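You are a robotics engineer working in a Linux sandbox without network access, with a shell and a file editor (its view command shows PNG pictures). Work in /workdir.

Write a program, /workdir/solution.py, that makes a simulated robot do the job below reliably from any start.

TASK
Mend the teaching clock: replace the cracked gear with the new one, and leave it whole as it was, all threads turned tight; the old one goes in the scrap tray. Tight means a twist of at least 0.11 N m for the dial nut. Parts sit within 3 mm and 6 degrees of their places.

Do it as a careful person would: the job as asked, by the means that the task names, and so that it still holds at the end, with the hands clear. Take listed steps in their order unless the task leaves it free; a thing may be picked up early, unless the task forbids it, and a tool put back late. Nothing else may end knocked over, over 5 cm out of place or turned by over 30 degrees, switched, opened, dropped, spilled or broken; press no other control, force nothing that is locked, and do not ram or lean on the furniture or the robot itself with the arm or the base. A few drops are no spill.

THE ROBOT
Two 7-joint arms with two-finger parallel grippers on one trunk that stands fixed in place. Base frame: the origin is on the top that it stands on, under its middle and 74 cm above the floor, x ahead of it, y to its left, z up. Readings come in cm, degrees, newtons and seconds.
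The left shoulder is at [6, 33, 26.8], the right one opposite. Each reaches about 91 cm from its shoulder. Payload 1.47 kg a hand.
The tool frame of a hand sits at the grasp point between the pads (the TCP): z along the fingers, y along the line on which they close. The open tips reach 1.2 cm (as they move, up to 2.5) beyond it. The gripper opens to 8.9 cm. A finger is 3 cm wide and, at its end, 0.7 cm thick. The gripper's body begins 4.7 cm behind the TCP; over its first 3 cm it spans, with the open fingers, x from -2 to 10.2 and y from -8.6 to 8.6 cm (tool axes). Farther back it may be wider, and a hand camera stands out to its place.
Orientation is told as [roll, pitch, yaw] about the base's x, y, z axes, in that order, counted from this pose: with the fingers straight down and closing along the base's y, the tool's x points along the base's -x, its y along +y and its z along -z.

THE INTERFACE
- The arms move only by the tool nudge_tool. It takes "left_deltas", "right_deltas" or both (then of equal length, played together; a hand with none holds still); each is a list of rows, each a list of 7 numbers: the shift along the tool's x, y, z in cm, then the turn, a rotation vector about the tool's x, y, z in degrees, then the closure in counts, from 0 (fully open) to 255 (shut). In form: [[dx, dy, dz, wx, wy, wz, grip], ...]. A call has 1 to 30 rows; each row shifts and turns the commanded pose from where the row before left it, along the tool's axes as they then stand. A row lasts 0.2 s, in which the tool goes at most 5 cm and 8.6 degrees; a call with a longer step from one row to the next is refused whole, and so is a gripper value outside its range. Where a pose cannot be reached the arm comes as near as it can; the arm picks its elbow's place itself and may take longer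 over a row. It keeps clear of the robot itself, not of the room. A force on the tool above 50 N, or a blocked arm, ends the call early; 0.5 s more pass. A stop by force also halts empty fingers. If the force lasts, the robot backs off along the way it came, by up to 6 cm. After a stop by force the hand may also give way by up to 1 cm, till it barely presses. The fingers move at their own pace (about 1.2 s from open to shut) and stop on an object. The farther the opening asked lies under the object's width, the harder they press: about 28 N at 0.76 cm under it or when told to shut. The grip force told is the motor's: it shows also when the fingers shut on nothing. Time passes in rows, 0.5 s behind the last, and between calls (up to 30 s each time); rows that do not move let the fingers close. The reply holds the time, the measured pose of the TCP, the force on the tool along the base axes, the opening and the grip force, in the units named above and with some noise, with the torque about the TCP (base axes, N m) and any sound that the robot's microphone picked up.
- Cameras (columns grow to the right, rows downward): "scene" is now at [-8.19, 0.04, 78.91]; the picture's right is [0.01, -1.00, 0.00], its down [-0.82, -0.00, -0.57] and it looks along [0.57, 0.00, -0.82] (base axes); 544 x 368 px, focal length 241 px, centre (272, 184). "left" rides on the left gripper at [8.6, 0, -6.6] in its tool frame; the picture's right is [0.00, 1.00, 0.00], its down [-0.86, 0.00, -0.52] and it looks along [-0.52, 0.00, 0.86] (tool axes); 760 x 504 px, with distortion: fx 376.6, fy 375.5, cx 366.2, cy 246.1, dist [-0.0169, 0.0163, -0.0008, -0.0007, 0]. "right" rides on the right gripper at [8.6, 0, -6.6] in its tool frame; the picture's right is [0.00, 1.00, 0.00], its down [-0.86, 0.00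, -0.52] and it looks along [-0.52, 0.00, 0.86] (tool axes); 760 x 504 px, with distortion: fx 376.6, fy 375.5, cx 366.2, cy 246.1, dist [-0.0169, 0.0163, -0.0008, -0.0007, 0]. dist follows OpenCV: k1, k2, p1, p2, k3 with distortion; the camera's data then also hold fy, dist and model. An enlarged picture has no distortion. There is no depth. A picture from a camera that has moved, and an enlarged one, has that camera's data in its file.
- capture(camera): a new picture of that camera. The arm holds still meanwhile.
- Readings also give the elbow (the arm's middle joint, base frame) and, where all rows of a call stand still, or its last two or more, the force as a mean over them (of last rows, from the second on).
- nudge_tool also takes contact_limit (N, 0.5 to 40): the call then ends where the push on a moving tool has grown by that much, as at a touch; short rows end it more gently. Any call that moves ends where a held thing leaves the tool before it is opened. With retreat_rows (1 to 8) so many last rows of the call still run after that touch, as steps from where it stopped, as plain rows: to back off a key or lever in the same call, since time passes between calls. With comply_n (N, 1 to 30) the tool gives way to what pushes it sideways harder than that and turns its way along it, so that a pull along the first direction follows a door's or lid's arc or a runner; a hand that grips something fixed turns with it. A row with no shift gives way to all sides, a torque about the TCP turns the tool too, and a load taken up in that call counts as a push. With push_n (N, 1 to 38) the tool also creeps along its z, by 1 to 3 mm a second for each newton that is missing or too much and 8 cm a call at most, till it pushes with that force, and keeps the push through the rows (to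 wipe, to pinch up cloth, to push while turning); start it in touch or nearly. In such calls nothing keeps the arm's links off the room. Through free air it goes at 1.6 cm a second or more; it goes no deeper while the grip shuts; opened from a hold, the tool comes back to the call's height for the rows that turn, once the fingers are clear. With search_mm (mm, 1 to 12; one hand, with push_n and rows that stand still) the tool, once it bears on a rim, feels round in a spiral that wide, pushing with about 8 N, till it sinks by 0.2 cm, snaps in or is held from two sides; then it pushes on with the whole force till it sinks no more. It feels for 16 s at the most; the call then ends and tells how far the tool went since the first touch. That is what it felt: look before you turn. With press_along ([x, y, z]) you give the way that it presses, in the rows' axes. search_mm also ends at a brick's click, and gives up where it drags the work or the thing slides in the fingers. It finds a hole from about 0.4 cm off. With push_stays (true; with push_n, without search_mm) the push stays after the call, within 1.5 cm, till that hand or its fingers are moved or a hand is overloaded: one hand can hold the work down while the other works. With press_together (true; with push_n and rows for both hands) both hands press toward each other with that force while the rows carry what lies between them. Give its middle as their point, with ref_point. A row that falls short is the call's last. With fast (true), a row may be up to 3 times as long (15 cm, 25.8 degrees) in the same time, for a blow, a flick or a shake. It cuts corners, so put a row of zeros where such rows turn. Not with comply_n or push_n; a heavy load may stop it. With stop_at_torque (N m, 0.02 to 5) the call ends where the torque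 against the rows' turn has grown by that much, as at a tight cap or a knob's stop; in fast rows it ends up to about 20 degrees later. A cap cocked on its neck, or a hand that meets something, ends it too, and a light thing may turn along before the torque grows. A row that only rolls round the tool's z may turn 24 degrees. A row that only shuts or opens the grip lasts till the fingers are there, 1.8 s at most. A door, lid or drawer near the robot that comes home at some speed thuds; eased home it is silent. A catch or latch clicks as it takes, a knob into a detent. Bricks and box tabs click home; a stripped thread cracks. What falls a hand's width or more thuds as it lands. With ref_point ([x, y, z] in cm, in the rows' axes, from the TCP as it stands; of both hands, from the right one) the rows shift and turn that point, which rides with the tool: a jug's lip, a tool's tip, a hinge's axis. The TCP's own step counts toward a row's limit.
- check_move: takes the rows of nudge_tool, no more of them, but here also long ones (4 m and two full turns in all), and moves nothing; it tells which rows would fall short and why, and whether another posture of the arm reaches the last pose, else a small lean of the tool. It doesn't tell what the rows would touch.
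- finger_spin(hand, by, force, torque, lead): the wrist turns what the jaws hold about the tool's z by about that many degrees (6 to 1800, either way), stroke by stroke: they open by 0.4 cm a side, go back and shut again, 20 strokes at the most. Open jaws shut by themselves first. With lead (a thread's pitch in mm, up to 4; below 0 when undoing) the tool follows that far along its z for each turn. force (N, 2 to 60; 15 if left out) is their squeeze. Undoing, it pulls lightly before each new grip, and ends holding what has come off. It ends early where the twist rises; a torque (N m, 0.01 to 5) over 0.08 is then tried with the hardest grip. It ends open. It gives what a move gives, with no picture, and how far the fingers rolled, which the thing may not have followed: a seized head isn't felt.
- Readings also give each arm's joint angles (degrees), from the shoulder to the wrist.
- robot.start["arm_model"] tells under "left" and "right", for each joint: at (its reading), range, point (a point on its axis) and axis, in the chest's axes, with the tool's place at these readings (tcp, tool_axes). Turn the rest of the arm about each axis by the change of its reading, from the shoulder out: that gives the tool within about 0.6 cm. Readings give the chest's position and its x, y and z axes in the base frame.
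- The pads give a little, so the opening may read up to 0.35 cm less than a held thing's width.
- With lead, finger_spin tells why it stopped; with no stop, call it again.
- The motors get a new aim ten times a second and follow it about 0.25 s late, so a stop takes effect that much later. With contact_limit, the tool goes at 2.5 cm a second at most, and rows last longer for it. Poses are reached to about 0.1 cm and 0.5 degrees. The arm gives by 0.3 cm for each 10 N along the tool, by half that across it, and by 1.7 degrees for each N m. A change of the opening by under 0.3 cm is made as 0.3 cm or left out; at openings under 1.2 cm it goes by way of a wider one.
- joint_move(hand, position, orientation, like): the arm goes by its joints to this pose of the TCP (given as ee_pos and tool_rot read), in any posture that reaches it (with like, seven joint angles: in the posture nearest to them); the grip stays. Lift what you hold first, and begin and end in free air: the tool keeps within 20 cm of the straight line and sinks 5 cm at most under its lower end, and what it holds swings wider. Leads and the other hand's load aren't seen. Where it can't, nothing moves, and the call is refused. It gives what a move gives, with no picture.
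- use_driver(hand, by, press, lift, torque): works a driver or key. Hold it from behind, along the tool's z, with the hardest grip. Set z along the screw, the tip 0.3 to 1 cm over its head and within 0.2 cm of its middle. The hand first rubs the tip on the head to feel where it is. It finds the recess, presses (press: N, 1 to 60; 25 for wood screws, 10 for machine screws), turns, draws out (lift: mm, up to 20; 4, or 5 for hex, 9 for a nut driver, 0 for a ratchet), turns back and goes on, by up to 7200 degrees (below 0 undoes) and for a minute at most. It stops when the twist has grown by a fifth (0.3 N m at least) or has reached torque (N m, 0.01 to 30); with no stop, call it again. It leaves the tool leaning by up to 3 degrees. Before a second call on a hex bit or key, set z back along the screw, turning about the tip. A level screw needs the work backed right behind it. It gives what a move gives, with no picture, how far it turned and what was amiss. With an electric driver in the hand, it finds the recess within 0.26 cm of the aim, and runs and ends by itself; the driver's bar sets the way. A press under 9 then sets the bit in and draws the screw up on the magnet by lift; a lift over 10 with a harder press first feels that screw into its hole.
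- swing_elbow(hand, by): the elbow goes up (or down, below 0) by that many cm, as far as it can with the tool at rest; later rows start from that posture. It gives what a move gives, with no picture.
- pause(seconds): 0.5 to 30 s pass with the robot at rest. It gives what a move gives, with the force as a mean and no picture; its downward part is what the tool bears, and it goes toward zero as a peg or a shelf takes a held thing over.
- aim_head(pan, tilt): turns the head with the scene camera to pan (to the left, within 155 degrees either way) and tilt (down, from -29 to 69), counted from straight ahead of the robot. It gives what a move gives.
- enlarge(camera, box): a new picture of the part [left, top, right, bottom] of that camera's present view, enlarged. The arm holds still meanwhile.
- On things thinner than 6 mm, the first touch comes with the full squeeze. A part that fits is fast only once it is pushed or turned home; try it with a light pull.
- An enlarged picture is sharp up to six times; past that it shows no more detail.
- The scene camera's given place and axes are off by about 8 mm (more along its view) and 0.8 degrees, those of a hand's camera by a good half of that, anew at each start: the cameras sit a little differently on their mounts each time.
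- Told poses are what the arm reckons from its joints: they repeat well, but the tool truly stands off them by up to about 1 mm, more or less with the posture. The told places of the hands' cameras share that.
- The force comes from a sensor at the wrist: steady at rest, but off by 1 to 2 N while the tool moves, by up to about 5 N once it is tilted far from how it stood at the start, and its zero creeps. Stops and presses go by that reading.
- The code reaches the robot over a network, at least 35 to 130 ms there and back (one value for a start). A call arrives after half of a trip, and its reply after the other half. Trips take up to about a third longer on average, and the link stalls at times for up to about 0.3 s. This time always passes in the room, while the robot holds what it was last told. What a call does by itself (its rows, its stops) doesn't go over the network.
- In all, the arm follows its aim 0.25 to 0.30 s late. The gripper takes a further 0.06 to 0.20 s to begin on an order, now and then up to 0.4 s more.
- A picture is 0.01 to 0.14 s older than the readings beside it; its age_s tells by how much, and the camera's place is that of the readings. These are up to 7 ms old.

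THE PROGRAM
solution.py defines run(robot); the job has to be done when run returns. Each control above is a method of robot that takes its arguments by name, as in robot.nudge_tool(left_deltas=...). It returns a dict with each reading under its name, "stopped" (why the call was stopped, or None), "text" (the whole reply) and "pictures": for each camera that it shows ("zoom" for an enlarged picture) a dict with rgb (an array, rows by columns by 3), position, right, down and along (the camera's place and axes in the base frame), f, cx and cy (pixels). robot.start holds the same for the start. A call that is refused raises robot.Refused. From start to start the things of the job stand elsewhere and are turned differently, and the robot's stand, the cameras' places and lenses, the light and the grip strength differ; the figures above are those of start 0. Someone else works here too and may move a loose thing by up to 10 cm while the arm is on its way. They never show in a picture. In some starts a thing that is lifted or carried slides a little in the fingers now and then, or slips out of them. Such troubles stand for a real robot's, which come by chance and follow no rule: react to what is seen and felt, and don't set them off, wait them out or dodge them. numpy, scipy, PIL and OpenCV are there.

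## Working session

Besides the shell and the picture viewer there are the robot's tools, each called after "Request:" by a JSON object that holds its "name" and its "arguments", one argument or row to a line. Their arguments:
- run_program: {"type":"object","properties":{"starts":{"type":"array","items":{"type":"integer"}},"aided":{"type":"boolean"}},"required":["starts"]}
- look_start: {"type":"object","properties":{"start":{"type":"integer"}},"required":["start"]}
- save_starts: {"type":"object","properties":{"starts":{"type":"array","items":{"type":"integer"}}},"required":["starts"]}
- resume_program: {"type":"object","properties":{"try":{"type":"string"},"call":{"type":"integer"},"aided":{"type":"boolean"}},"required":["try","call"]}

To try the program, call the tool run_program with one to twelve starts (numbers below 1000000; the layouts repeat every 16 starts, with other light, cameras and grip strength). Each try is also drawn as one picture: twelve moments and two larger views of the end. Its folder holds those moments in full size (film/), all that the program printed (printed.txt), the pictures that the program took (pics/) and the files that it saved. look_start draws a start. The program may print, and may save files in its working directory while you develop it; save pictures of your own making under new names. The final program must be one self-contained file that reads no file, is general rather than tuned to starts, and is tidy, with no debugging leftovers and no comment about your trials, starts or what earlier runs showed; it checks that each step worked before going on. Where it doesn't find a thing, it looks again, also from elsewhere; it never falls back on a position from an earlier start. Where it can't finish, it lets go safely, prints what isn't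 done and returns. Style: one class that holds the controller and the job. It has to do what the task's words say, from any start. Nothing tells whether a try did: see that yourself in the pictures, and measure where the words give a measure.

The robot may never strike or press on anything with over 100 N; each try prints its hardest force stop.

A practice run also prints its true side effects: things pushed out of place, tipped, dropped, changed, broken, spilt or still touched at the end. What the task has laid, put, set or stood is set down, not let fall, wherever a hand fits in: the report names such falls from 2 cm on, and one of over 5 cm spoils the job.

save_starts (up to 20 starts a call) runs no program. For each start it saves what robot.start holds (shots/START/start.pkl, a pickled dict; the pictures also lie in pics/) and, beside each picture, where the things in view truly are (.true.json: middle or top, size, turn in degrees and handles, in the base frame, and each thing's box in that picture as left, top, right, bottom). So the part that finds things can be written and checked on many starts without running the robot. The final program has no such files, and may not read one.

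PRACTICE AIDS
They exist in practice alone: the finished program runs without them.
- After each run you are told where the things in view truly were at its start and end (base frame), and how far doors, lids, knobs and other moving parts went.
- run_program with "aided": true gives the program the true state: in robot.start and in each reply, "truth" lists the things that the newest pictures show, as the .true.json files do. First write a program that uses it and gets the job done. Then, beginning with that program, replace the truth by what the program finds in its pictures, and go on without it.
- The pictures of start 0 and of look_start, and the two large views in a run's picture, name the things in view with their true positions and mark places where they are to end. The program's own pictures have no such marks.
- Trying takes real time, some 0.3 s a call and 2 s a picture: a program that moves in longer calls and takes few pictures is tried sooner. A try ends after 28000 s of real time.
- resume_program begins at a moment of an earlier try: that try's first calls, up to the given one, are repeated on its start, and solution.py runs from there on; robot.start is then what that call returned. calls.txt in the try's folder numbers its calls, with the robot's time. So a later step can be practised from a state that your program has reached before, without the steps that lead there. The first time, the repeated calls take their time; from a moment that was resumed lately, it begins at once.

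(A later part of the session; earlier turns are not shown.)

View /workdir/runs/036_start121/film.png

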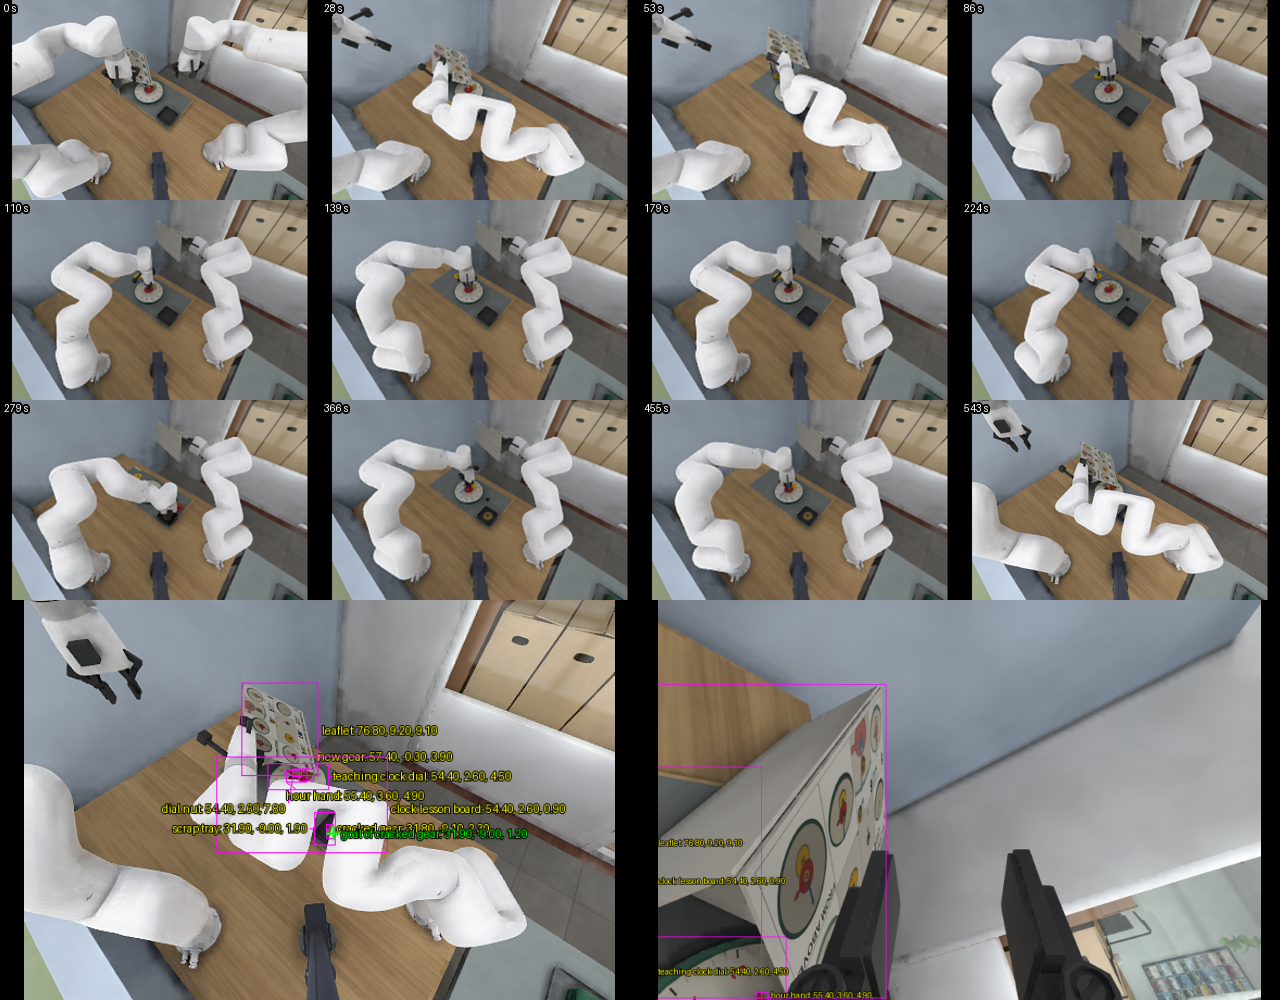

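```bash
cd /workdir; ls runs/036_start121 runs/036_start121/film; for d in runs/03[0-9]_start*; do n=${d##*start}; if [ $((n%16)) = 9 ]; then echo "== $d"; awk '/> .*grip_leaflet/{p=1} /> .*carry_leaflet/{if(p==1){p=0}} /> .*return_leaflet/{p=2} p{print}' $d/log.txt | cut -c1-170 | grep -v "n0 " | tail -n 13; fi; done
```

```text
runs/036_start121:
calls.txt
film
film.png
log.pkl
log.txt
pics
printed.txt
solution.py
states.pkl

runs/036_start121/film:
00_0s.png
01_28s.png
02_53s.png
03_86s.png
04_110s.png
05_139s.png
06_179s.png
07_224s.png
08_279s.png
09_366s.png
10_455s.png
11_543s.png
== runs/030_start25
  . #16 t=30.1 n16 cont=6 <5.48 13.09 16.15|95.1 -31.3 44.8> roll -38 F[0.7, -0.1, 0.1] Mz 0.01 op 4.03 qr113,58,-62,107,-81,34,91  
  . #17 t=34.4 n18 cont=5 <10.48 8.21 15.53|94.6 -30.8 45.1> roll -34 F[0.1, -0.2, 0.2] Mz 0.03 op 4.03 qr101,64,-61,97,-83,29,92  
  . #18 t=36.0 n1  <10.48 8.22 15.52|94.6 -30.9 45.1> roll -34 F[0.2, -0.4, 0.1] Mz 0.00 op 0.32 qr101,64,-61,97,-83,29,92  
 = grip_leaflet True
 > t=86 #34 return_leaflet()
  . #35 t=86.9 n4  <-0.72 7.02 42.00|-179.6 -0.1 137.8> roll -145 F[0.1, -0.1, 0.0] Mz 0.00 op 4.46 ql9,9,25,76,-3,96,-143  
  . #36 t=90.4 n8  <23.51 29.18 46.07|-179.7 -0.0 138.0> roll 175 F[0.1, 0.1, 0.1] Mz 0.00 op 4.46 ql84,-13,-80,79,-12,103,-175  
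  . #41 t=104.8 n23 cont=4 <11.65 7.81 17.19|94.7 -30.8 45.0> roll -34 F[0.8, -0.2, -2.6] Mz 0.04 op 0.32 qr100,59,-58,97,-87,32,91  
  . #42 t=107.9 n12 cont=3 <11.59 7.85 15.56|93.8 -31.1 45.6> roll -36 F[0.9, -0.1, -1.5] Mz 0.13 op 0.29 qr100,62,-58,96,-87,32,94  
  . #43 t=109.4 n1  <11.59 7.86 15.56|94.4 -31.1 45.3> roll -35 F[0.8, -0.1, -0.5] Mz 0.02 op 4.00 qr100,61,-58,97,-86,32,93  
  . #44 t=111.0 n5  <6.37 12.55 15.99|94.4 -31.1 45.2> roll -39 F[0.7, 0.0, 0.2] Mz 0.00 op 4.00 qr111,56,-58,107,-84,37,93  
  . #45 t=113.0 n6  <6.45 12.61 32.03|94.5 -31.2 45.2> roll -39 F[1.0, 0.3, 0.2] Mz -0.04 op 4.00 qr118,37,-68,108,-84,38,73  
wall 239
== runs/030_start41
  . #16 t=31.0 n16 cont=6 <6.40 12.10 16.11|95.5 -31.8 43.9> roll -38 F[3.6, -0.8, -4.2] Mz 0.17 op 4.08 qr112,60,-62,105,-78,32,90  
  . #17 t=35.2 n18 cont=5 <11.45 7.26 15.50|95.5 -31.2 43.7> roll -34 F[3.7, -0.7, -4.6] Mz 0.15 op 4.08 qr100,65,-61,95,-79,28,89  
  . #18 t=36.8 n1  <11.47 7.29 15.50|95.5 -31.2 43.7> roll -34 F[3.6, -0.3, -4.4] Mz 0.10 op 0.27 qr100,65,-61,95,-79,28,89  
 = grip_leaflet True
 > t=86 #34 return_leaflet()
  . #35 t=87.6 n4  <-0.95 7.10 41.97|-179.8 -0.1 138.1> roll -145 F[0.1, 0.2, -0.4] Mz -0.01 op 4.48 ql10,8,24,76,-3,96,-142  
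  . #36 t=91.0 n8  <23.56 29.16 46.17|-179.9 -0.1 138.1> roll 175 F[-0.1, 0.1, 0.0] Mz 0.00 op 4.48 ql87,-12,-83,78,-13,104,-175  
  . #41 t=105.3 n23 cont=4 <12.37 7.31 17.09|95.5 -31.3 43.7> roll -34 F[3.8, -0.9, -7.2] Mz 0.18 op 0.32 qr99,61,-59,95,-82,30,88  
  . #42 t=108.1 n11 cont=3 <12.23 7.22 15.57|95.2 -31.4 43.6> roll -35 F[3.7, -0.2, -5.3] Mz 0.26 op 0.27 qr99,63,-59,94,-82,30,90  
  . #43 t=109.4 n1  <12.22 7.24 15.47|95.7 -31.4 43.3> roll -34 F[3.5, -0.6, -4.3] Mz 0.14 op 4.00 qr98,63,-58,94,-82,30,90  
  . #44 t=111.0 n5  <7.14 11.99 16.08|95.7 -31.4 43.3> roll -38 F[3.7, -0.8, -4.3] Mz 0.18 op 4.00 qr110,58,-60,105,-80,35,90  
  . #45 t=112.8 n6  <7.20 12.11 31.96|95.9 -31.4 43.2> roll -38 F[3.7, -0.6, -4.4] Mz 0.13 op 4.00 qr116,39,-68,106,-79,36,70  
wall 239
== runs/030_start57
  . #16 t=30.0 n17 cont=6 <7.33 11.67 16.44|96.2 -31.0 42.4> roll -37 F[-0.3, 0.3, -0.5] Mz -0.04 op 4.00 qr112,60,-64,106,-76,30,88  
  . #17 t=34.2 n18 cont=5 <12.23 6.89 15.82|96.2 -31.0 42.9> roll -33 F[-0.1, 0.3, -0.6] Mz -0.05 op 4.00 qr101,65,-63,96,-78,26,89  
  . #18 t=35.9 n1  <12.23 6.91 15.82|95.9 -31.1 43.0> roll -33 F[-0.2, 0.0, -0.7] Mz -0.06 op 0.29 qr101,66,-63,96,-78,26,89  
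 = grip_leaflet True
 > t=84 #34 return_leaflet()
  . #35 t=85.1 n4  <-1.62 7.06 41.83|-179.6 -0.4 137.2> roll -145 F[-0.2, 0.0, -0.2] Mz 0.00 op 4.52 ql11,9,24,76,-3,96,-143  
  . #36 t=88.0 n8  <23.48 29.32 46.16|-179.8 -0.2 137.1> roll 174 F[0.3, -0.1, -0.3] Mz 0.00 op 4.52 ql88,-14,-83,78,-14,104,-175  
  . #41 t=103.4 n24 cont=4 <12.11 7.19 17.43|94.9 -31.4 44.2> roll -34 F[-0.7, 0.6, -1.3] Mz 0.12 op 0.33 qr100,62,-62,96,-82,28,90  
  . #42 t=104.9 n11 cont=3 <12.11 7.21 17.04|94.6 -30.8 44.2> roll -35 F[0.4, 0.2, -1.3] Mz 0.04 op 0.29 qr100,63,-62,96,-81,28,89 STOP the force on the tool changed by a
  . #43 t=107.2 n1  <12.07 7.21 16.99|96.4 -31.1 43.4> roll -32 F[0.0, 0.3, -0.7] Mz -0.05 op 4.00 qr100,62,-61,96,-81,27,88  
  . #44 t=108.8 n5  <7.00 12.02 17.71|96.4 -31.1 43.4> roll -36 F[0.1, 0.5, -0.6] Mz -0.08 op 4.00 qr111,56,-62,106,-80,33,88  
  . #45 t=110.4 n5  <7.06 12.05 31.99|96.5 -31.1 43.3> roll -36 F[-0.1, 0.3, -0.9] Mz -0.04 op 4.00 qr117,39,-70,106,-78,34,69  
wall 247
== runs/030_start9
  . #16 t=30.4 n17 cont=6 <6.34 11.64 15.41|95.5 -30.9 44.3> roll -37 F[0.1, 0.2, 0.3] Mz -0.04 op 4.03 qr112,60,-62,106,-79,32,91  
  . #17 t=34.6 n18 cont=5 <11.27 7.04 14.86|95.6 -31.3 44.1> roll -34 F[0.0, 0.2, 0.1] Mz -0.06 op 4.03 qr101,65,-61,96,-81,28,92  
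  . #18 t=36.0 n1  <11.25 6.87 15.21|95.0 -30.8 44.0> roll -35 F[-0.7, -1.3, 4.5] Mz -0.15 op 0.31 qr101,65,-61,96,-81,29,90  
 = grip_leaflet True
 > t=84 #34 return_leaflet()
  . #35 t=85.6 n4  <-0.91 7.02 41.99|-179.9 0.0 137.7> roll -145 F[0.2, 0.1, 0.1] Mz -0.01 op 4.53 ql11,8,23,76,-3,96,-143  
  . #36 t=88.3 n8  <23.80 29.01 46.03|-179.8 -0.1 137.6> roll 174 F[0.5, -0.2, 0.3] Mz 0.01 op 4.53 ql86,-13,-82,78,-13,103,-175  
  . #41 t=103.5 n23 cont=4 <11.67 7.66 16.55|94.9 -30.9 43.6> roll -35 F[-0.1, 0.1, -2.0] Mz -0.03 op 0.31 qr100,61,-59,96,-83,31,89  
  . #42 t=106.3 n9 cont=3 <11.83 7.64 15.28|94.2 -30.9 44.1> roll -36 F[0.0, -0.1, -0.5] Mz -0.06 op 0.28 qr100,63,-58,95,-83,32,91 STOP the force on the tool changed by 
  . #43 t=107.7 n1  <11.83 7.64 15.28|94.7 -30.8 43.8> roll -35 F[-0.2, 0.2, 0.4] Mz -0.04 op 4.00 qr99,62,-58,95,-83,32,90  
  . #44 t=109.3 n5  <6.72 12.41 15.77|94.8 -30.9 43.8> roll -39 F[0.4, -0.1, -0.1] Mz -0.01 op 4.00 qr110,57,-58,106,-82,37,90  
  . #45 t=111.9 n6  <6.85 12.51 31.96|94.8 -30.8 43.8> roll -39 F[0.0, 0.4, 0.2] Mz -0.08 op 4.00 qr117,38,-67,106,-81,39,71  
wall 251
== runs/031_start89
  . #16 t=30.1 n16 cont=6 <7.65 11.46 16.18|95.9 -30.0 43.7> roll -37 F[-0.8, 1.6, 1.3] Mz -0.22 op 4.03 qr112,60,-63,105,-76,32,87  
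  . #17 t=34.3 n18 cont=5 <12.57 6.84 15.54|96.0 -30.0 43.6> roll -33 F[-0.4, 1.5, 1.0] Mz -0.19 op 4.03 qr101,65,-62,95,-78,27,87  
  . #18 t=36.7 n1  <12.56 6.82 15.59|96.1 -30.1 43.5> roll -33 F[-0.4, 1.4, 1.1] Mz -0.20 op 0.27 qr100,65,-62,95,-78,27,87  
 = grip_leaflet True
 > t=528 #320 return_leaflet()
  . #321 t=528.9 n4  <-1.54 6.90 41.88|-179.9 0.0 -30.0> roll 48 F[0.3, -0.5, 0.0] Mz 0.00 op 4.56 ql37,8,-5,76,1,96,48  
  . #322 t=531.1 n8  <23.71 29.31 46.02|180.0 0.0 -30.0> roll 7 F[0.4, -0.2, 0.1] Mz 0.01 op 4.56 ql15,-1,-24,79,-0,102,7  
  . #327 t=545.0 n23 cont=6 <12.19 7.34 19.75|92.1 -29.8 44.7> roll -39 F[-1.1, 0.3, 0.7] Mz -0.22 op 0.27 qr101,61,-62,96,-81,31,86 STOP the force on the tool changed by
  . #328 t=549.2 n28 cont=6 <12.21 7.29 17.59|89.9 -29.7 45.6> roll -43 F[-0.6, 0.1, 1.6] Mz -0.47 op 0.32 qr101,64,-61,95,-81,33,89 STOP the force on the tool changed by
  . #329 t=551.5 n1  <12.26 7.47 17.38|91.4 -30.1 45.4> roll -40 F[-0.7, 0.5, 1.3] Mz -0.18 op 3.97 qr101,64,-61,95,-82,32,89  
  . #330 t=553.1 n5  <7.18 12.39 17.57|91.4 -30.1 45.4> roll -44 F[-1.0, 1.0, 0.6] Mz -0.12 op 3.99 qr112,59,-61,105,-80,37,89  
  . #331 t=554.7 n5  <7.28 12.32 32.09|91.6 -30.1 45.5> roll -44 F[-0.8, 1.0, 1.1] Mz -0.11 op 3.99 qr118,42,-70,106,-81,37,72  
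wall 2212
== runs/032_start57
 LEAF swing [80.6, 2.5, 22.1] -173.0 91 [10.0, 34.2] in tool [-6.5 -2.1 18.4] dyaw -5 gf 25.8 M [-0.08, 0.39, -0.06]
 LEAF swing [75.9, 12.5, 22.1] -178.0 91 [9.9, 34.2] in tool [-6.5 -2.  18.4] dyaw -6 gf 25.4 M [-0.04, 0.38, -0.01]
 . #30 t=83.5 n22 cont=6 <12.50 6.89 18.01|95.6 -31.3 42.8> roll -34 F[-0.6, 0.5, -2.0] Mz 0.09 op 0.33 qr100,61,-61,95,-80,28,87  
 LEAF move [76.0, 12.5, 11.4] -179.0 91 [-0.7, 23.4] in tool [-6.6 -2.  18.4] dyaw -6 gf 25.0 M [0.12, 0.03, 0.09]
 . #31 t=86.4 n14 cont=6 <12.42 6.74 16.91|94.6 -30.4 43.2> roll -35 F[-0.3, 0.1, -2.4] Mz -0.12 op 0.29 qr100,63,-61,95,-81,29,88 STOP the force on the tool changed by a
 LEAF move [76.3, 12.5, 10.9] -178.0 90 [-0.2, 22.0] in tool [-6.2 -1.9 18.6] dyaw -5 gf 25.6 M [0.06, -0.11, -0.12]
 . #32 t=88.7 n1  <12.53 6.79 16.85|95.1 -30.4 42.9> roll -34 F[-0.1, 0.5, -0.7] Mz -0.08 op 4.00 qr99,63,-60,95,-80,29,87  
 LEAF jaws [77.4, 10.5, 9.1] -173.0 96 [-2.7, 20.9] in tool [-8.8 -2.1 19.8] dyaw 0 gf 0.1 M [0.0, -0.11, -0.08]
 . #33 t=90.4 n5  <7.48 11.65 17.33|95.1 -30.4 42.9> roll -38 F[-0.1, 0.2, -1.0] Mz -0.04 op 4.00 qr111,57,-61,105,-80,34,87  
 LEAF move [77.4, 10.5, 9.1] -173.0 96 [-2.7, 20.9] in tool [-8.7 -2.1 26.8] dyaw 0 gf 0.1 M [0.0, -0.15, -0.04]
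 . #34 t=92.2 n5  <7.41 11.69 31.99|95.2 -30.4 42.9> roll -38 F[0.2, 0.3, -0.9] Mz -0.06 op 4.00 qr117,40,-69,106,-79,36,69  
 LEAF move [77.4, 10.5, 9.1] -173.0 96 [-2.7, 20.9] in tool [-16.1 -14.6  28. ] dyaw 0 gf 0.0 M [0.0, -0.13, -0.06]
wall 186
== runs/032_start73
 LEAF swing [81.0, 4.9, 22.3] -168.0 91 [11.2, 33.4] in tool [-4.8 -2.1 19.4] dyaw 1 gf 25.1 M [-0.03, 0.31, -0.07]
 LEAF swing [76.1, 14.8, 22.2] -173.0 91 [11.1, 33.2] in tool [-4.9 -2.1 19.3] dyaw 0 gf 25.8 M [-0.02, 0.31, -0.04]
 . #31 t=93.4 n22 cont=6 <11.00 8.18 17.42|95.0 -30.3 42.6> roll -35 F[-2.8, -0.3, -4.7] Mz 0.04 op 0.31 qr99,60,-58,95,-82,32,86  
 LEAF move [76.2, 14.5, 11.8] -174.0 91 [0.9, 22.6] in tool [-4.7 -2.1 19.3] dyaw 0 gf 25.4 M [0.0, 0.33, 0.04]
 . #32 t=96.9 n14 cont=6 <11.02 8.20 15.50|94.0 -30.5 43.1> roll -37 F[-3.9, -0.9, -1.3] Mz 0.02 op 0.31 qr99,62,-57,94,-82,33,89  
 LEAF move [76.3, 14.6, 10.2] -174.0 91 [-0.3, 20.7] in tool [-4.7 -2.1 19.3] dyaw 0 gf 25.5 M [0.17, -0.03, 0.02]
 . #33 t=99.6 n1  <11.07 8.32 15.35|94.4 -30.4 42.9> roll -36 F[-2.5, -0.3, -1.7] Mz 0.05 op 4.01 qr98,62,-57,94,-82,33,89  
 LEAF jaws [76.3, 14.5, 10.1] -174.0 91 [-0.5, 20.7] in tool [-4.7 -1.8 19.4] dyaw 0 gf 0.2 M [0.07, -0.13, 0.05]
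 . #34 t=101.4 n5  <6.03 13.06 15.77|94.3 -30.3 43.0> roll -40 F[-2.5, -0.7, -2.4] Mz 0.09 op 4.01 qr109,57,-57,104,-81,38,89  
 LEAF move [76.3, 14.5, 10.1] -174.0 91 [-0.5, 20.7] in tool [-4.6 -1.9 26.3] dyaw 0 gf 0.2 M [0.09, -0.22, 0.09]
 . #35 t=103.3 n6  <6.10 13.12 32.06|94.6 -30.2 43.0> roll -40 F[-2.6, 0.1, -2.1] Mz -0.02 op 4.01 qr116,38,-66,105,-81,39,69  
 LEAF move [76.3, 14.5, 10.1] -174.0 91 [-0.5, 20.7] in tool [-12.9 -15.8  27.4] dyaw 0 gf 0.1 M [0.07, -0.19, -0.02]
wall 211
== runs/032_start89
 LEAF swing [80.7, 2.9, 22.1] -173.0 90 [10.3, 33.8] in tool [-6.  -2.  18.7] dyaw -5 gf 25.6 M [-0.16, 0.65, -0.26]
 LEAF swing [76.0, 12.9, 22.2] -178.0 90 [10.5, 33.9] in tool [-6.1 -2.1 18.7] dyaw -5 gf 25.4 M [-0.09, 0.69, -0.26]
 . #30 t=85.5 n23 cont=6 <12.48 6.52 17.53|94.9 -30.0 44.8> roll -34 F[-0.6, 2.0, -0.5] Mz -0.12 op 0.27 qr100,62,-61,96,-82,29,88  
 LEAF move [76.1, 12.6, 11.4] -178.0 90 [-0.1, 23.0] in tool [-6.1 -1.9 18.7] dyaw -5 gf 25.2 M [0.07, 0.3, -0.12]
 . #31 t=89.1 n14 cont=6 <12.51 6.50 15.88|93.4 -29.6 46.0> roll -36 F[-1.1, 1.4, 0.2] Mz -0.19 op 0.27 qr100,65,-61,96,-83,29,91 STOP the force on the tool changed by as
 LEAF move [76.4, 12.9, 10.6] -177.0 90 [0.0, 21.2] in tool [-5.8 -1.7 18.8] dyaw -4 gf 25.3 M [0.06, 0.14, -0.19]
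 . #32 t=90.6 n1  <12.55 6.50 15.95|93.9 -29.6 45.7> roll -35 F[-0.9, 1.7, 1.2] Mz -0.22 op 3.99 qr100,64,-61,96,-83,29,91  
 LEAF jaws [76.4, 12.9, 10.1] -177.0 91 [-0.6, 20.8] in tool [-6.  -2.  18.8] dyaw -4 gf 0.0 M [-0.05, 0.15, -0.22]
 . #33 t=92.3 n5  <7.35 11.15 16.35|93.9 -29.7 45.7> roll -39 F[-0.8, 1.8, 1.6] Mz -0.25 op 3.99 qr112,59,-61,106,-82,34,91  
 LEAF move [76.4, 12.9, 10.1] -177.0 91 [-0.6, 20.8] in tool [-6.  -2.  25.8] dyaw -4 gf 0.2 M [-0.05, 0.21, -0.25]
 . #34 t=94.2 n6  <7.34 11.25 31.98|94.0 -29.6 45.7> roll -39 F[-0.9, 1.8, 1.1] Mz -0.24 op 3.99 qr118,40,-71,107,-81,35,71  
 LEAF move [76.4, 12.9, 10.1] -177.0 91 [-0.6, 20.8] in tool [-13.7 -15.5  26.8] dyaw -4 gf 0.1 M [-0.05, 0.13, -0.24]
wall 191
== runs/032_start9
 LEAF swing [80.8, 5.2, 22.3] -168.0 92 [11.0, 33.5] in tool [-4.3 -2.  19.5] dyaw 1 gf 25.5 M [-0.17, 0.53, -0.04]
 LEAF swing [76.2, 14.9, 22.2] -173.0 92 [11.0, 33.5] in tool [-4.3 -2.  19.5] dyaw 0 gf 25.3 M [-0.14, 0.58, -0.06]
 . #30 t=82.8 n22 cont=6 <11.26 6.88 17.24|94.8 -31.2 43.7> roll -35 F[0.0, 0.4, -2.4] Mz -0.09 op 0.31 qr100,59,-58,96,-84,32,89  
 LEAF move [76.3, 14.4, 11.8] -174.0 91 [0.8, 22.8] in tool [-4.4 -2.1 19.6] dyaw 1 gf 24.8 M [-0.12, 0.57, -0.09]
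 . #31 t=86.2 n14 cont=6 <11.22 6.81 15.27|94.3 -31.0 44.6> roll -35 F[-0.5, 0.1, -0.6] Mz -0.06 op 0.28 qr100,62,-58,96,-85,32,92  
 LEAF move [76.4, 14.5, 10.1] -174.0 91 [-0.6, 20.8] in tool [-4.3 -2.  19.6] dyaw 0 gf 25.3 M [0.01, 0.04, -0.06]
 . #32 t=87.6 n1  <11.22 6.81 15.28|94.9 -31.0 44.3> roll -34 F[0.1, 0.1, 0.4] Mz -0.04 op 4.00 qr99,62,-58,96,-85,32,92  
 LEAF jaws [76.4, 14.5, 10.1] -174.0 91 [-0.5, 20.8] in tool [-4.3 -1.8 19.6] dyaw 0 gf 0.1 M [-0.04, 0.06, -0.04]
 . #33 t=90.1 n5  <6.07 11.51 15.68|94.9 -31.0 44.3> roll -38 F[0.1, 0.3, 0.2] Mz -0.07 op 4.00 qr111,57,-59,106,-83,36,92  
 LEAF move [76.4, 14.5, 10.1] -174.0 91 [-0.5, 20.8] in tool [-4.1 -1.8 26.6] dyaw 0 gf 0.0 M [-0.05, 0.03, -0.07]
 . #34 t=91.9 n6  <6.14 11.60 31.98|95.1 -30.9 44.4> roll -38 F[-0.1, 0.2, 0.5] Mz -0.05 op 4.00 qr118,38,-69,108,-82,37,71  
 LEAF move [76.4, 14.5, 10.1] -174.0 91 [-0.5, 20.8] in tool [-12.6 -15.5  27.8] dyaw -0 gf 0.0 M [-0.03, 0.08, -0.05]
wall 187
== runs/033_start57
 LEAF swing [80.9, 4.6, 23.3] -168.0 92 [12.2, 34.4] in tool [-4.9 -2.1 19. ] dyaw -0 gf 25.4 M [-0.11, 0.36, -0.04]
 LEAF swing [76.4, 14.6, 23.2] -173.0 92 [12.1, 34.4] in tool [-4.8 -2.2 19. ] dyaw -1 gf 25.7 M [-0.09, 0.37, -0.08]
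 . #30 t=84.4 n23 cont=6 <12.31 7.05 17.93|95.3 -31.0 43.1> roll -34 F[0.1, 0.1, -3.6] Mz -0.02 op 0.33 qr100,60,-60,96,-82,30,88  
 LEAF move [76.3, 14.0, 12.1] -174.0 91 [1.0, 23.2] in tool [-4.9 -2.1 19. ] dyaw -0 gf 25.5 M [-0.07, 0.36, -0.02]
 . #31 t=88.0 n14 cont=6 <12.24 6.97 15.91|95.2 -31.4 43.8> roll -34 F[0.3, 0.5, -2.7] Mz 0.00 op 0.29 qr100,63,-60,95,-83,29,91  
 LEAF move [76.4, 14.1, 10.2] -174.0 92 [-0.8, 21.3] in tool [-4.9 -2.  19. ] dyaw -1 gf 26.0 M [0.07, 0.0, 0.0]
 . #32 t=89.6 n1  <12.25 7.00 15.93|95.8 -31.4 43.5> roll -33 F[-0.1, 0.4, -0.8] Mz -0.07 op 4.00 qr99,62,-60,96,-83,29,91  
 LEAF jaws [76.3, 14.2, 10.1] -173.0 91 [-0.6, 20.8] in tool [-4.8 -2.  19. ] dyaw -0 gf 0.2 M [-0.01, -0.11, -0.07]
 . #33 t=91.3 n5  <7.19 11.70 16.54|95.8 -31.4 43.5> roll -37 F[-0.2, 0.3, -0.6] Mz -0.07 op 4.00 qr111,57,-61,106,-81,33,91  
 LEAF move [76.3, 14.2, 10.1] -173.0 91 [-0.6, 20.8] in tool [-4.7 -2.  25.9] dyaw -0 gf 0.0 M [0.0, -0.08, -0.07]
 . #34 t=93.3 n6  <7.23 11.73 32.03|95.8 -31.4 43.5> roll -37 F[-0.1, 0.4, -0.8] Mz -0.07 op 4.00 qr117,39,-70,107,-80,35,71  
 LEAF move [76.3, 14.2, 10.1] -173.0 91 [-0.6, 20.8] in tool [-12.9 -15.2  27.2] dyaw -0 gf 0.0 M [0.0, -0.11, -0.07]
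wall 178
== runs/033_start73
 LEAF swing [80.1, 2.0, 20.8] -177.0 91 [8.1, 33.5] in tool [-8.  -2.2 18.4] dyaw -8 gf 25.5 M [0.05, 0.35, -0.01]
 LEAF swing [75.3, 11.9, 20.6] 179.0 91 [7.8, 33.3] in tool [-7.9 -2.1 18.4] dyaw -8 gf 25.3 M [0.07, 0.34, -0.03]
 . #30 t=86.9 n22 cont=6 <10.94 8.07 17.64|92.7 -30.6 44.6> roll -38 F[-2.6, 0.2, -2.3] Mz 0.12 op 0.27 qr101,62,-60,96,-84,31,90 STOP the force on the tool changed by as
 LEAF move [75.7, 11.8, 11.3] 178.0 90 [-0.2, 22.8] in tool [-7.9 -1.8 18.5] dyaw -8 gf 25.6 M [0.08, -0.25, 0.12]
 . #31 t=88.8 n16 cont=6 <10.90 8.10 17.36|92.2 -29.9 45.1> roll -38 F[-2.7, -0.4, -2.2] Mz -0.12 op 0.27 qr101,62,-60,96,-84,32,90 STOP the force on the tool changed by 
 LEAF move [75.7, 11.8, 11.3] 178.0 90 [0.0, 22.5] in tool [-7.8 -1.8 18.5] dyaw -8 gf 26.1 M [-0.01, -0.06, -0.12]
 . #32 t=90.3 n1  <10.90 8.10 17.41|92.8 -30.1 44.8> roll -37 F[-2.6, 0.2, -1.9] Mz -0.03 op 4.01 qr101,62,-60,96,-84,31,90  
 LEAF jaws [77.2, 9.2, 9.1] -175.0 96 [-2.8, 20.9] in tool [-11.2  -2.2  20. ] dyaw -1 gf 0.1 M [0.07, -0.14, -0.03]
 . #33 t=92.0 n5  <5.80 12.91 17.70|92.8 -30.0 44.9> roll -41 F[-2.2, -0.1, -2.0] Mz 0.01 op 4.01 qr112,56,-60,106,-83,37,90  
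 LEAF move [77.2, 9.2, 9.1] -175.0 96 [-2.8, 20.9] in tool [-11.2  -2.2  27. ] dyaw -1 gf 0.1 M [0.08, -0.17, 0.01]
 . #34 t=93.9 n5  <5.79 12.91 31.97|92.9 -30.1 44.8> roll -41 F[-2.5, 0.3, -2.0] Mz -0.05 op 4.01 qr118,40,-69,107,-82,37,72  
 LEAF move [77.2, 9.2, 9.1] -175.0 96 [-2.8, 20.9] in tool [-18.3 -14.5  27.6] dyaw -1 gf 0.0 M [0.08, -0.16, -0.05]
wall 204
== runs/033_start89
 LEAF swing [80.9, 4.7, 23.1] -168.0 91 [12.3, 33.9] in tool [-4.5 -2.  19. ] dyaw -0 gf 26.3 M [-0.2, 0.65, -0.24]
 LEAF swing [76.3, 14.6, 22.9] -172.0 91 [12.1, 33.8] in tool [-4.5 -2.1 19. ] dyaw 1 gf 25.0 M [-0.14, 0.63, -0.27]
 . #30 t=83.0 n22 cont=6 <12.49 6.72 17.54|95.1 -30.0 45.1> roll -33 F[-0.8, 1.8, -1.4] Mz -0.23 op 0.32 qr100,61,-61,96,-83,29,89  
 LEAF move [76.3, 14.4, 12.1] -173.0 90 [1.4, 22.8] in tool [-4.5 -2.  19. ] dyaw 0 gf 25.6 M [-0.13, 0.66, -0.23]
 . #31 t=86.8 n14 cont=6 <12.70 6.73 15.75|95.1 -30.4 44.9> roll -34 F[-1.2, 1.5, -0.1] Mz -0.09 op 0.27 qr99,63,-60,95,-83,29,90  
 LEAF move [76.5, 14.5, 10.3] -173.0 91 [-0.4, 21.1] in tool [-4.5 -2.  19.1] dyaw 0 gf 24.6 M [0.05, 0.28, -0.09]
 . #32 t=88.2 n1  <12.73 6.74 15.72|95.2 -29.8 44.9> roll -33 F[-0.8, 1.5, 1.5] Mz -0.19 op 3.99 qr99,63,-60,95,-82,29,89  
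 LEAF jaws [76.4, 14.4, 10.1] -173.0 91 [-0.6, 20.8] in tool [-4.6 -2.1 19. ] dyaw 0 gf 0.1 M [-0.06, 0.18, -0.19]
 . #33 t=90.0 n5  <7.57 11.40 16.25|95.2 -29.9 44.9> roll -37 F[-0.7, 2.2, 1.4] Mz -0.29 op 3.99 qr111,58,-61,106,-81,34,89  
 LEAF move [76.4, 14.4, 10.1] -173.0 91 [-0.6, 20.8] in tool [-4.6 -2.1 26. ] dyaw 0 gf 0.1 M [-0.06, 0.17, -0.29]
 . #34 t=91.9 n6  <7.53 11.44 32.01|95.2 -29.8 44.9> roll -37 F[-0.8, 1.7, 1.2] Mz -0.22 op 3.99 qr118,40,-70,106,-80,35,69  
 LEAF move [76.4, 14.4, 10.1] -173.0 91 [-0.6, 20.8] in tool [-12.4 -15.7  27.3] dyaw 0 gf 0.0 M [-0.04, 0.14, -0.22]
wall 175
== runs/034_start57
 LEAF swing [80.7, 4.4, 23.0] -169.0 92 [11.9, 34.2] in tool [-4.6 -2.2 18.7] dyaw -1 gf 25.2 M [-0.11, 0.38, 0.01]
 LEAF swing [76.2, 14.1, 22.8] -174.0 92 [11.5, 34.2] in tool [-4.7 -2.1 18.8] dyaw -1 gf 25.2 M [-0.08, 0.34, -0.03]
 . #31 t=86.0 n23 cont=6 <12.39 6.80 17.62|95.9 -31.1 43.5> roll -33 F[0.2, 0.8, -3.6] Mz -0.09 op 0.33 qr83,76,-38,63,105,-46,-103  
 LEAF move [76.4, 14.4, 11.9] -174.0 91 [0.5, 23.2] in tool [-4.5 -2.  18.8] dyaw -1 gf 25.4 M [-0.1, 0.39, -0.09]
 . #32 t=89.6 n14 cont=6 <12.33 6.78 15.82|95.3 -31.5 43.9> roll -33 F[-0.7, 0.4, -2.2] Mz -0.05 op 0.33 qr82,79,-37,62,104,-47,-100  
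 LEAF move [76.4, 14.3, 10.2] -174.0 92 [-0.9, 21.4] in tool [-4.7 -2.  18.8] dyaw -1 gf 25.6 M [0.1, -0.15, -0.05]
 . #33 t=91.2 n1  <12.35 6.73 15.79|96.0 -31.2 43.6> roll -32 F[0.0, 0.5, -1.0] Mz -0.08 op 4.00 qr82,78,-37,62,104,-47,-101  
 LEAF jaws [76.4, 14.4, 10.1] -174.0 91 [-0.6, 20.8] in tool [-4.5 -2.  18.8] dyaw -1 gf 0.0 M [0.0, -0.15, -0.08]
 . #34 t=93.0 n5  <7.22 11.48 16.35|96.0 -31.1 43.6> roll -36 F[0.1, 0.6, -0.7] Mz -0.11 op 4.00 qr95,73,-40,79,105,-48,-94  
 LEAF move [76.4, 14.4, 10.1] -174.0 91 [-0.6, 20.8] in tool [-4.4 -2.  25.8] dyaw -1 gf 0.1 M [0.0, -0.1, -0.11]
 . #35 t=94.9 n6  <7.20 11.49 32.01|96.1 -31.1 43.5> roll -36 F[-0.1, 0.3, -0.2] Mz -0.06 op 4.00 qr95,54,-41,78,107,-49,-115  
 LEAF move [76.4, 14.4, 10.1] -174.0 91 [-0.6, 20.8] in tool [-12.4 -15.3  27.3] dyaw -1 gf 0.0 M [0.0, -0.03, -0.06]
wall 173
== runs/034_start73
 LEAF swing [80.9, 4.8, 22.2] -169.0 91 [11.1, 33.4] in tool [-4.8 -2.1 19.4] dyaw -0 gf 25.7 M [-0.02, 0.32, -0.07]
 LEAF swing [76.2, 14.6, 22.2] -173.0 91 [11.1, 33.4] in tool [-4.7 -2.  19.3] dyaw 0 gf 25.7 M [0.0, 0.3, 0.01]
 . #31 t=85.6 n22 cont=6 <10.67 8.14 17.26|94.6 -30.6 43.6> roll -35 F[-2.7, 0.3, -4.2] Mz -0.06 op 0.31 qr86,80,-45,61,114,-44,-106  
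 LEAF move [76.0, 14.5, 11.7] -174.0 91 [0.8, 22.6] in tool [-4.8 -2.1 19.2] dyaw 0 gf 25.5 M [-0.01, 0.34, -0.06]
 . #32 t=89.2 n14 cont=6 <10.60 8.08 15.34|94.0 -30.8 44.1> roll -36 F[-3.0, 0.3, -0.8] Mz 0.01 op 0.31 qr87,84,-47,60,116,-44,-104  
 LEAF move [76.2, 14.5, 10.1] -174.0 91 [-0.5, 20.8] in tool [-4.7 -2.  19.4] dyaw 0 gf 25.2 M [0.23, -0.18, 0.01]
 . #33 t=91.9 n1  <10.66 8.16 15.31|94.6 -30.6 43.8> roll -35 F[-2.4, 0.0, -2.1] Mz -0.01 op 4.01 qr86,84,-46,59,116,-44,-105  
 LEAF jaws [76.2, 14.5, 10.1] -174.0 91 [-0.6, 20.8] in tool [-4.6 -1.8 19.4] dyaw 0 gf 0.1 M [0.08, -0.19, -0.01]
 . #34 t=93.6 n5  <5.57 12.97 15.65|94.5 -30.6 43.9> roll -39 F[-2.9, -0.1, -2.0] Mz 0.02 op 4.01 qr100,79,-48,76,117,-44,-99  
 LEAF move [76.2, 14.5, 10.1] -174.0 91 [-0.6, 20.8] in tool [-4.6 -1.7 26.4] dyaw 0 gf 0.0 M [0.08, -0.18, 0.02]
 . #35 t=95.6 n6  <5.67 12.92 32.02|94.7 -30.6 43.8> roll -39 F[-2.4, 0.3, -1.9] Mz -0.04 op 4.01 qr100,58,-50,77,116,-46,-118  
 LEAF move [76.2, 14.5, 10.1] -174.0 91 [-0.6, 20.8] in tool [-12.9 -15.6  27.5] dyaw -0 gf 0.1 M [0.07, -0.16, -0.04]
wall 188
== runs/034_start89
 LEAF swing [80.9, 4.4, 22.9] -168.0 90 [12.0, 33.8] in tool [-4.5 -2.1 19.1] dyaw 0 gf 24.7 M [-0.18, 0.63, -0.24]
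 LEAF swing [76.3, 14.1, 23.1] -173.0 90 [12.4, 33.7] in tool [-4.5 -1.9 19.1] dyaw 0 gf 25.7 M [-0.13, 0.72, -0.26]
 . #31 t=84.1 n22 cont=6 <12.90 6.87 17.75|95.6 -29.9 43.7> roll -34 F[-0.9, 1.8, -1.4] Mz -0.20 op 0.32 qr81,77,-35,57,107,-49,-109  
 LEAF move [76.5, 14.4, 12.1] -173.0 90 [1.4, 22.8] in tool [-4.5 -2.1 19.1] dyaw 0 gf 25.6 M [-0.11, 0.64, -0.2]
 . #32 t=87.8 n14 cont=6 <12.95 6.85 15.84|95.5 -30.3 43.9> roll -34 F[-0.6, 1.9, -0.7] Mz -0.20 op 0.27 qr80,80,-35,55,106,-50,-107  
 LEAF move [76.5, 14.5, 10.3] -173.0 91 [-0.4, 21.0] in tool [-4.5 -2.  19.1] dyaw -0 gf 25.2 M [-0.04, 0.47, -0.2]
 . #33 t=90.1 n1  <12.94 6.85 15.85|96.0 -30.4 43.6> roll -33 F[-0.5, 1.4, 1.3] Mz -0.18 op 3.99 qr80,80,-34,56,106,-50,-107  
 LEAF jaws [76.4, 14.5, 10.1] -173.0 91 [-0.6, 20.8] in tool [-4.5 -2.1 19. ] dyaw -0 gf 0.0 M [-0.05, 0.17, -0.18]
 . #34 t=91.8 n5  <7.77 11.61 16.47|96.0 -30.4 43.6> roll -37 F[-0.6, 1.4, 1.0] Mz -0.18 op 3.99 qr92,73,-38,74,107,-51,-100  
 LEAF move [76.4, 14.5, 10.1] -173.0 91 [-0.6, 20.8] in tool [-4.4 -2.1 26.1] dyaw -0 gf 0.0 M [-0.04, 0.11, -0.18]
 . #35 t=93.7 n6  <7.85 11.72 31.98|96.1 -30.3 43.5> roll -37 F[-0.5, 1.8, 0.6] Mz -0.24 op 3.99 qr92,55,-36,73,108,-52,-119  
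 LEAF move [76.4, 14.5, 10.1] -173.0 91 [-0.6, 20.8] in tool [-12.3 -15.3  27.5] dyaw -0 gf 0.1 M [-0.06, 0.06, -0.24]
wall 170
== runs/034_start9
 LEAF swing [81.0, 4.7, 22.4] -169.0 91 [11.2, 33.6] in tool [-4.6 -2.2 19.3] dyaw 0 gf 25.3 M [-0.17, 0.6, -0.06]
 LEAF swing [76.1, 14.6, 22.2] -174.0 92 [11.0, 33.5] in tool [-4.8 -2.2 19.2] dyaw -0 gf 24.8 M [-0.11, 0.57, -0.08]
 . #31 t=84.5 n22 cont=6 <11.78 7.18 17.53|95.7 -30.6 43.1> roll -34 F[-0.1, 0.2, -2.3] Mz -0.04 op 0.31 qr81,77,-35,58,106,-50,-108  
 LEAF move [76.0, 14.6, 11.7] -174.0 91 [0.7, 22.8] in tool [-4.7 -2.1 19.2] dyaw -0 gf 25.3 M [-0.11, 0.59, -0.04]
 . #32 t=88.1 n14 cont=6 <11.80 7.00 15.54|94.6 -30.9 43.7> roll -36 F[0.1, 0.4, -1.0] Mz 0.04 op 0.28 qr80,81,-35,56,106,-51,-105  
 LEAF move [76.3, 14.5, 10.1] -174.0 91 [-0.6, 20.8] in tool [-4.7 -2.  19.3] dyaw -0 gf 25.6 M [0.06, 0.04, 0.04]
 . #33 t=89.6 n1  <11.81 7.01 15.54|95.2 -30.9 43.4> roll -35 F[-0.2, 0.3, 0.4] Mz -0.07 op 4.00 qr80,80,-34,56,106,-50,-106  
 LEAF jaws [76.3, 14.5, 10.1] -174.0 91 [-0.5, 20.8] in tool [-4.6 -1.8 19.3] dyaw -0 gf 0.1 M [-0.04, 0.06, -0.07]
 . #34 t=92.0 n5  <6.76 11.82 15.98|95.2 -30.9 43.4> roll -39 F[0.1, 0.4, 0.5] Mz -0.08 op 4.00 qr93,75,-38,73,108,-51,-98  
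 LEAF move [76.3, 14.5, 10.1] -174.0 91 [-0.5, 20.8] in tool [-4.5 -1.8 26.3] dyaw -0 gf 0.0 M [-0.04, 0.09, -0.08]
 . #35 t=94.0 n6  <6.84 11.79 31.97|95.2 -30.8 43.4> roll -39 F[0.0, 0.2, 0.4] Mz -0.06 op 4.00 qr94,56,-39,74,109,-52,-118  
 LEAF move [76.3, 14.5, 10.1] -174.0 91 [-0.5, 20.8] in tool [-12.7 -15.4  27.4] dyaw -0 gf 0.1 M [-0.04, 0.06, -0.06]
wall 181
== runs/035_start105
  . #17 t=34.3 n16 cont=6 <7.39 13.96 16.57|95.2 -31.2 44.2> roll -38 F[-2.7, -1.6, 0.7] Mz 0.23 op 4.07 qr97,77,-46,73,116,-46,-101  
  . #18 t=38.4 n18 cont=5 <12.48 9.27 15.98|95.6 -31.0 44.0> roll -34 F[-3.2, -1.9, 0.9] Mz 0.28 op 4.07 qr83,82,-42,56,114,-46,-108  
  . #19 t=40.0 n1  <12.48 9.27 15.93|95.7 -31.0 44.0> roll -34 F[-3.3, -1.8, 0.9] Mz 0.30 op 0.28 qr83,82,-42,56,114,-46,-108  
 = grip_leaflet True
 > t=565 #351 return_leaflet()
  . #352 t=566.5 n4  <-1.55 7.18 41.96|-179.9 -0.1 -32.8> roll 45 F[-0.2, 0.1, -0.1] Mz 0.00 op 4.55 ql28,8,5,76,-1,96,46  
  . #353 t=569.5 n8  <23.67 29.09 45.96|-179.9 -0.1 -32.8> roll 4 F[-0.2, 0.0, -0.1] Mz -0.01 op 4.55 ql6,-0,-15,79,-0,102,4  
  . #358 t=580.8 n23 cont=6 <12.51 8.07 18.00|95.9 -31.0 43.9> roll -33 F[-2.8, -2.2, -1.2] Mz 0.30 op 0.32 qr85,79,-44,58,115,-44,-110  
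  . #359 t=584.2 n14 cont=6 <12.51 8.30 15.97|94.9 -31.2 44.1> roll -35 F[-4.0, -1.5, 0.6] Mz 0.45 op 0.32 qr83,83,-43,54,115,-47,-108  
  . #360 t=586.3 n1  <12.36 8.20 15.80|95.4 -31.2 43.9> roll -34 F[-3.3, -1.9, 1.6] Mz 0.27 op 4.00 qr84,82,-43,56,115,-46,-108  
  . #361 t=588.0 n5  <7.29 13.01 16.40|95.4 -31.2 43.9> roll -38 F[-3.5, -1.7, 1.5] Mz 0.24 op 4.00 qr98,78,-48,72,118,-45,-102  
  . #362 t=589.8 n6  <7.41 13.07 31.98|95.7 -31.0 43.6> roll -38 F[-3.0, -1.7, 1.3] Mz 0.26 op 4.00 qr98,59,-48,72,118,-47,-122  
wall 2174
== runs/036_start121
  . #17 t=34.9 n16 cont=6 <7.68 12.63 16.69|94.8 -30.6 45.0> roll -37 F[-0.5, 0.0, 1.3] Mz -0.01 op 4.08 qr99,77,-48,78,113,-44,-97  
  . #18 t=39.2 n18 cont=5 <12.83 7.93 16.19|94.8 -31.1 45.0> roll -34 F[-0.5, 0.3, 1.2] Mz -0.04 op 4.08 qr86,81,-45,62,112,-43,-102  
  . #19 t=40.8 n1  <12.84 7.94 16.16|95.1 -31.1 44.9> roll -33 F[-0.7, -0.2, 0.8] Mz 0.07 op 0.29 qr86,81,-45,62,112,-43,-102  
 = grip_leaflet True
 > t=519 #313 return_leaflet()
  . #314 t=520.7 n4  <-1.57 7.00 42.02|-179.9 0.0 -31.9> roll 46 F[-0.2, 0.1, -0.5] Mz -0.01 op 4.56 ql36,8,-4,75,0,97,46  
  . #315 t=523.1 n8  <23.53 29.45 45.95|-179.9 0.1 -31.9> roll 5 F[-0.1, 0.0, -0.5] Mz -0.01 op 4.56 ql14,-1,-23,79,-0,102,5  
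  . #320 t=534.9 n23 cont=6 <12.19 7.23 18.31|93.1 -31.4 46.3> roll -36 F[-1.1, 0.5, 1.0] Mz 0.17 op 0.32 qr84,77,-40,65,103,-46,-99  
  . #321 t=537.3 n15 cont=6 <12.03 7.20 17.48|92.1 -31.1 46.3> roll -38 F[-0.9, -0.5, 0.3] Mz -0.06 op 0.29 qr84,79,-40,64,103,-48,-99 STOP the force on the tool changed 
  . #322 t=538.7 n1  <12.05 7.23 17.51|92.7 -31.1 46.0> roll -37 F[-0.6, 0.1, 1.1] Mz -0.01 op 4.01 qr84,78,-39,64,103,-48,-99  
  . #323 t=541.1 n5  <6.96 11.94 17.71|92.7 -31.1 46.0> roll -41 F[-0.4, 0.3, 0.9] Mz -0.03 op 4.01 qr95,73,-40,79,103,-50,-93  
  . #324 t=542.8 n5  <6.99 11.98 32.01|92.9 -31.1 45.9> roll -41 F[-0.7, 0.3, 0.9] Mz -0.02 op 4.01 qr95,55,-41,80,104,-50,-110  
wall 1918
```

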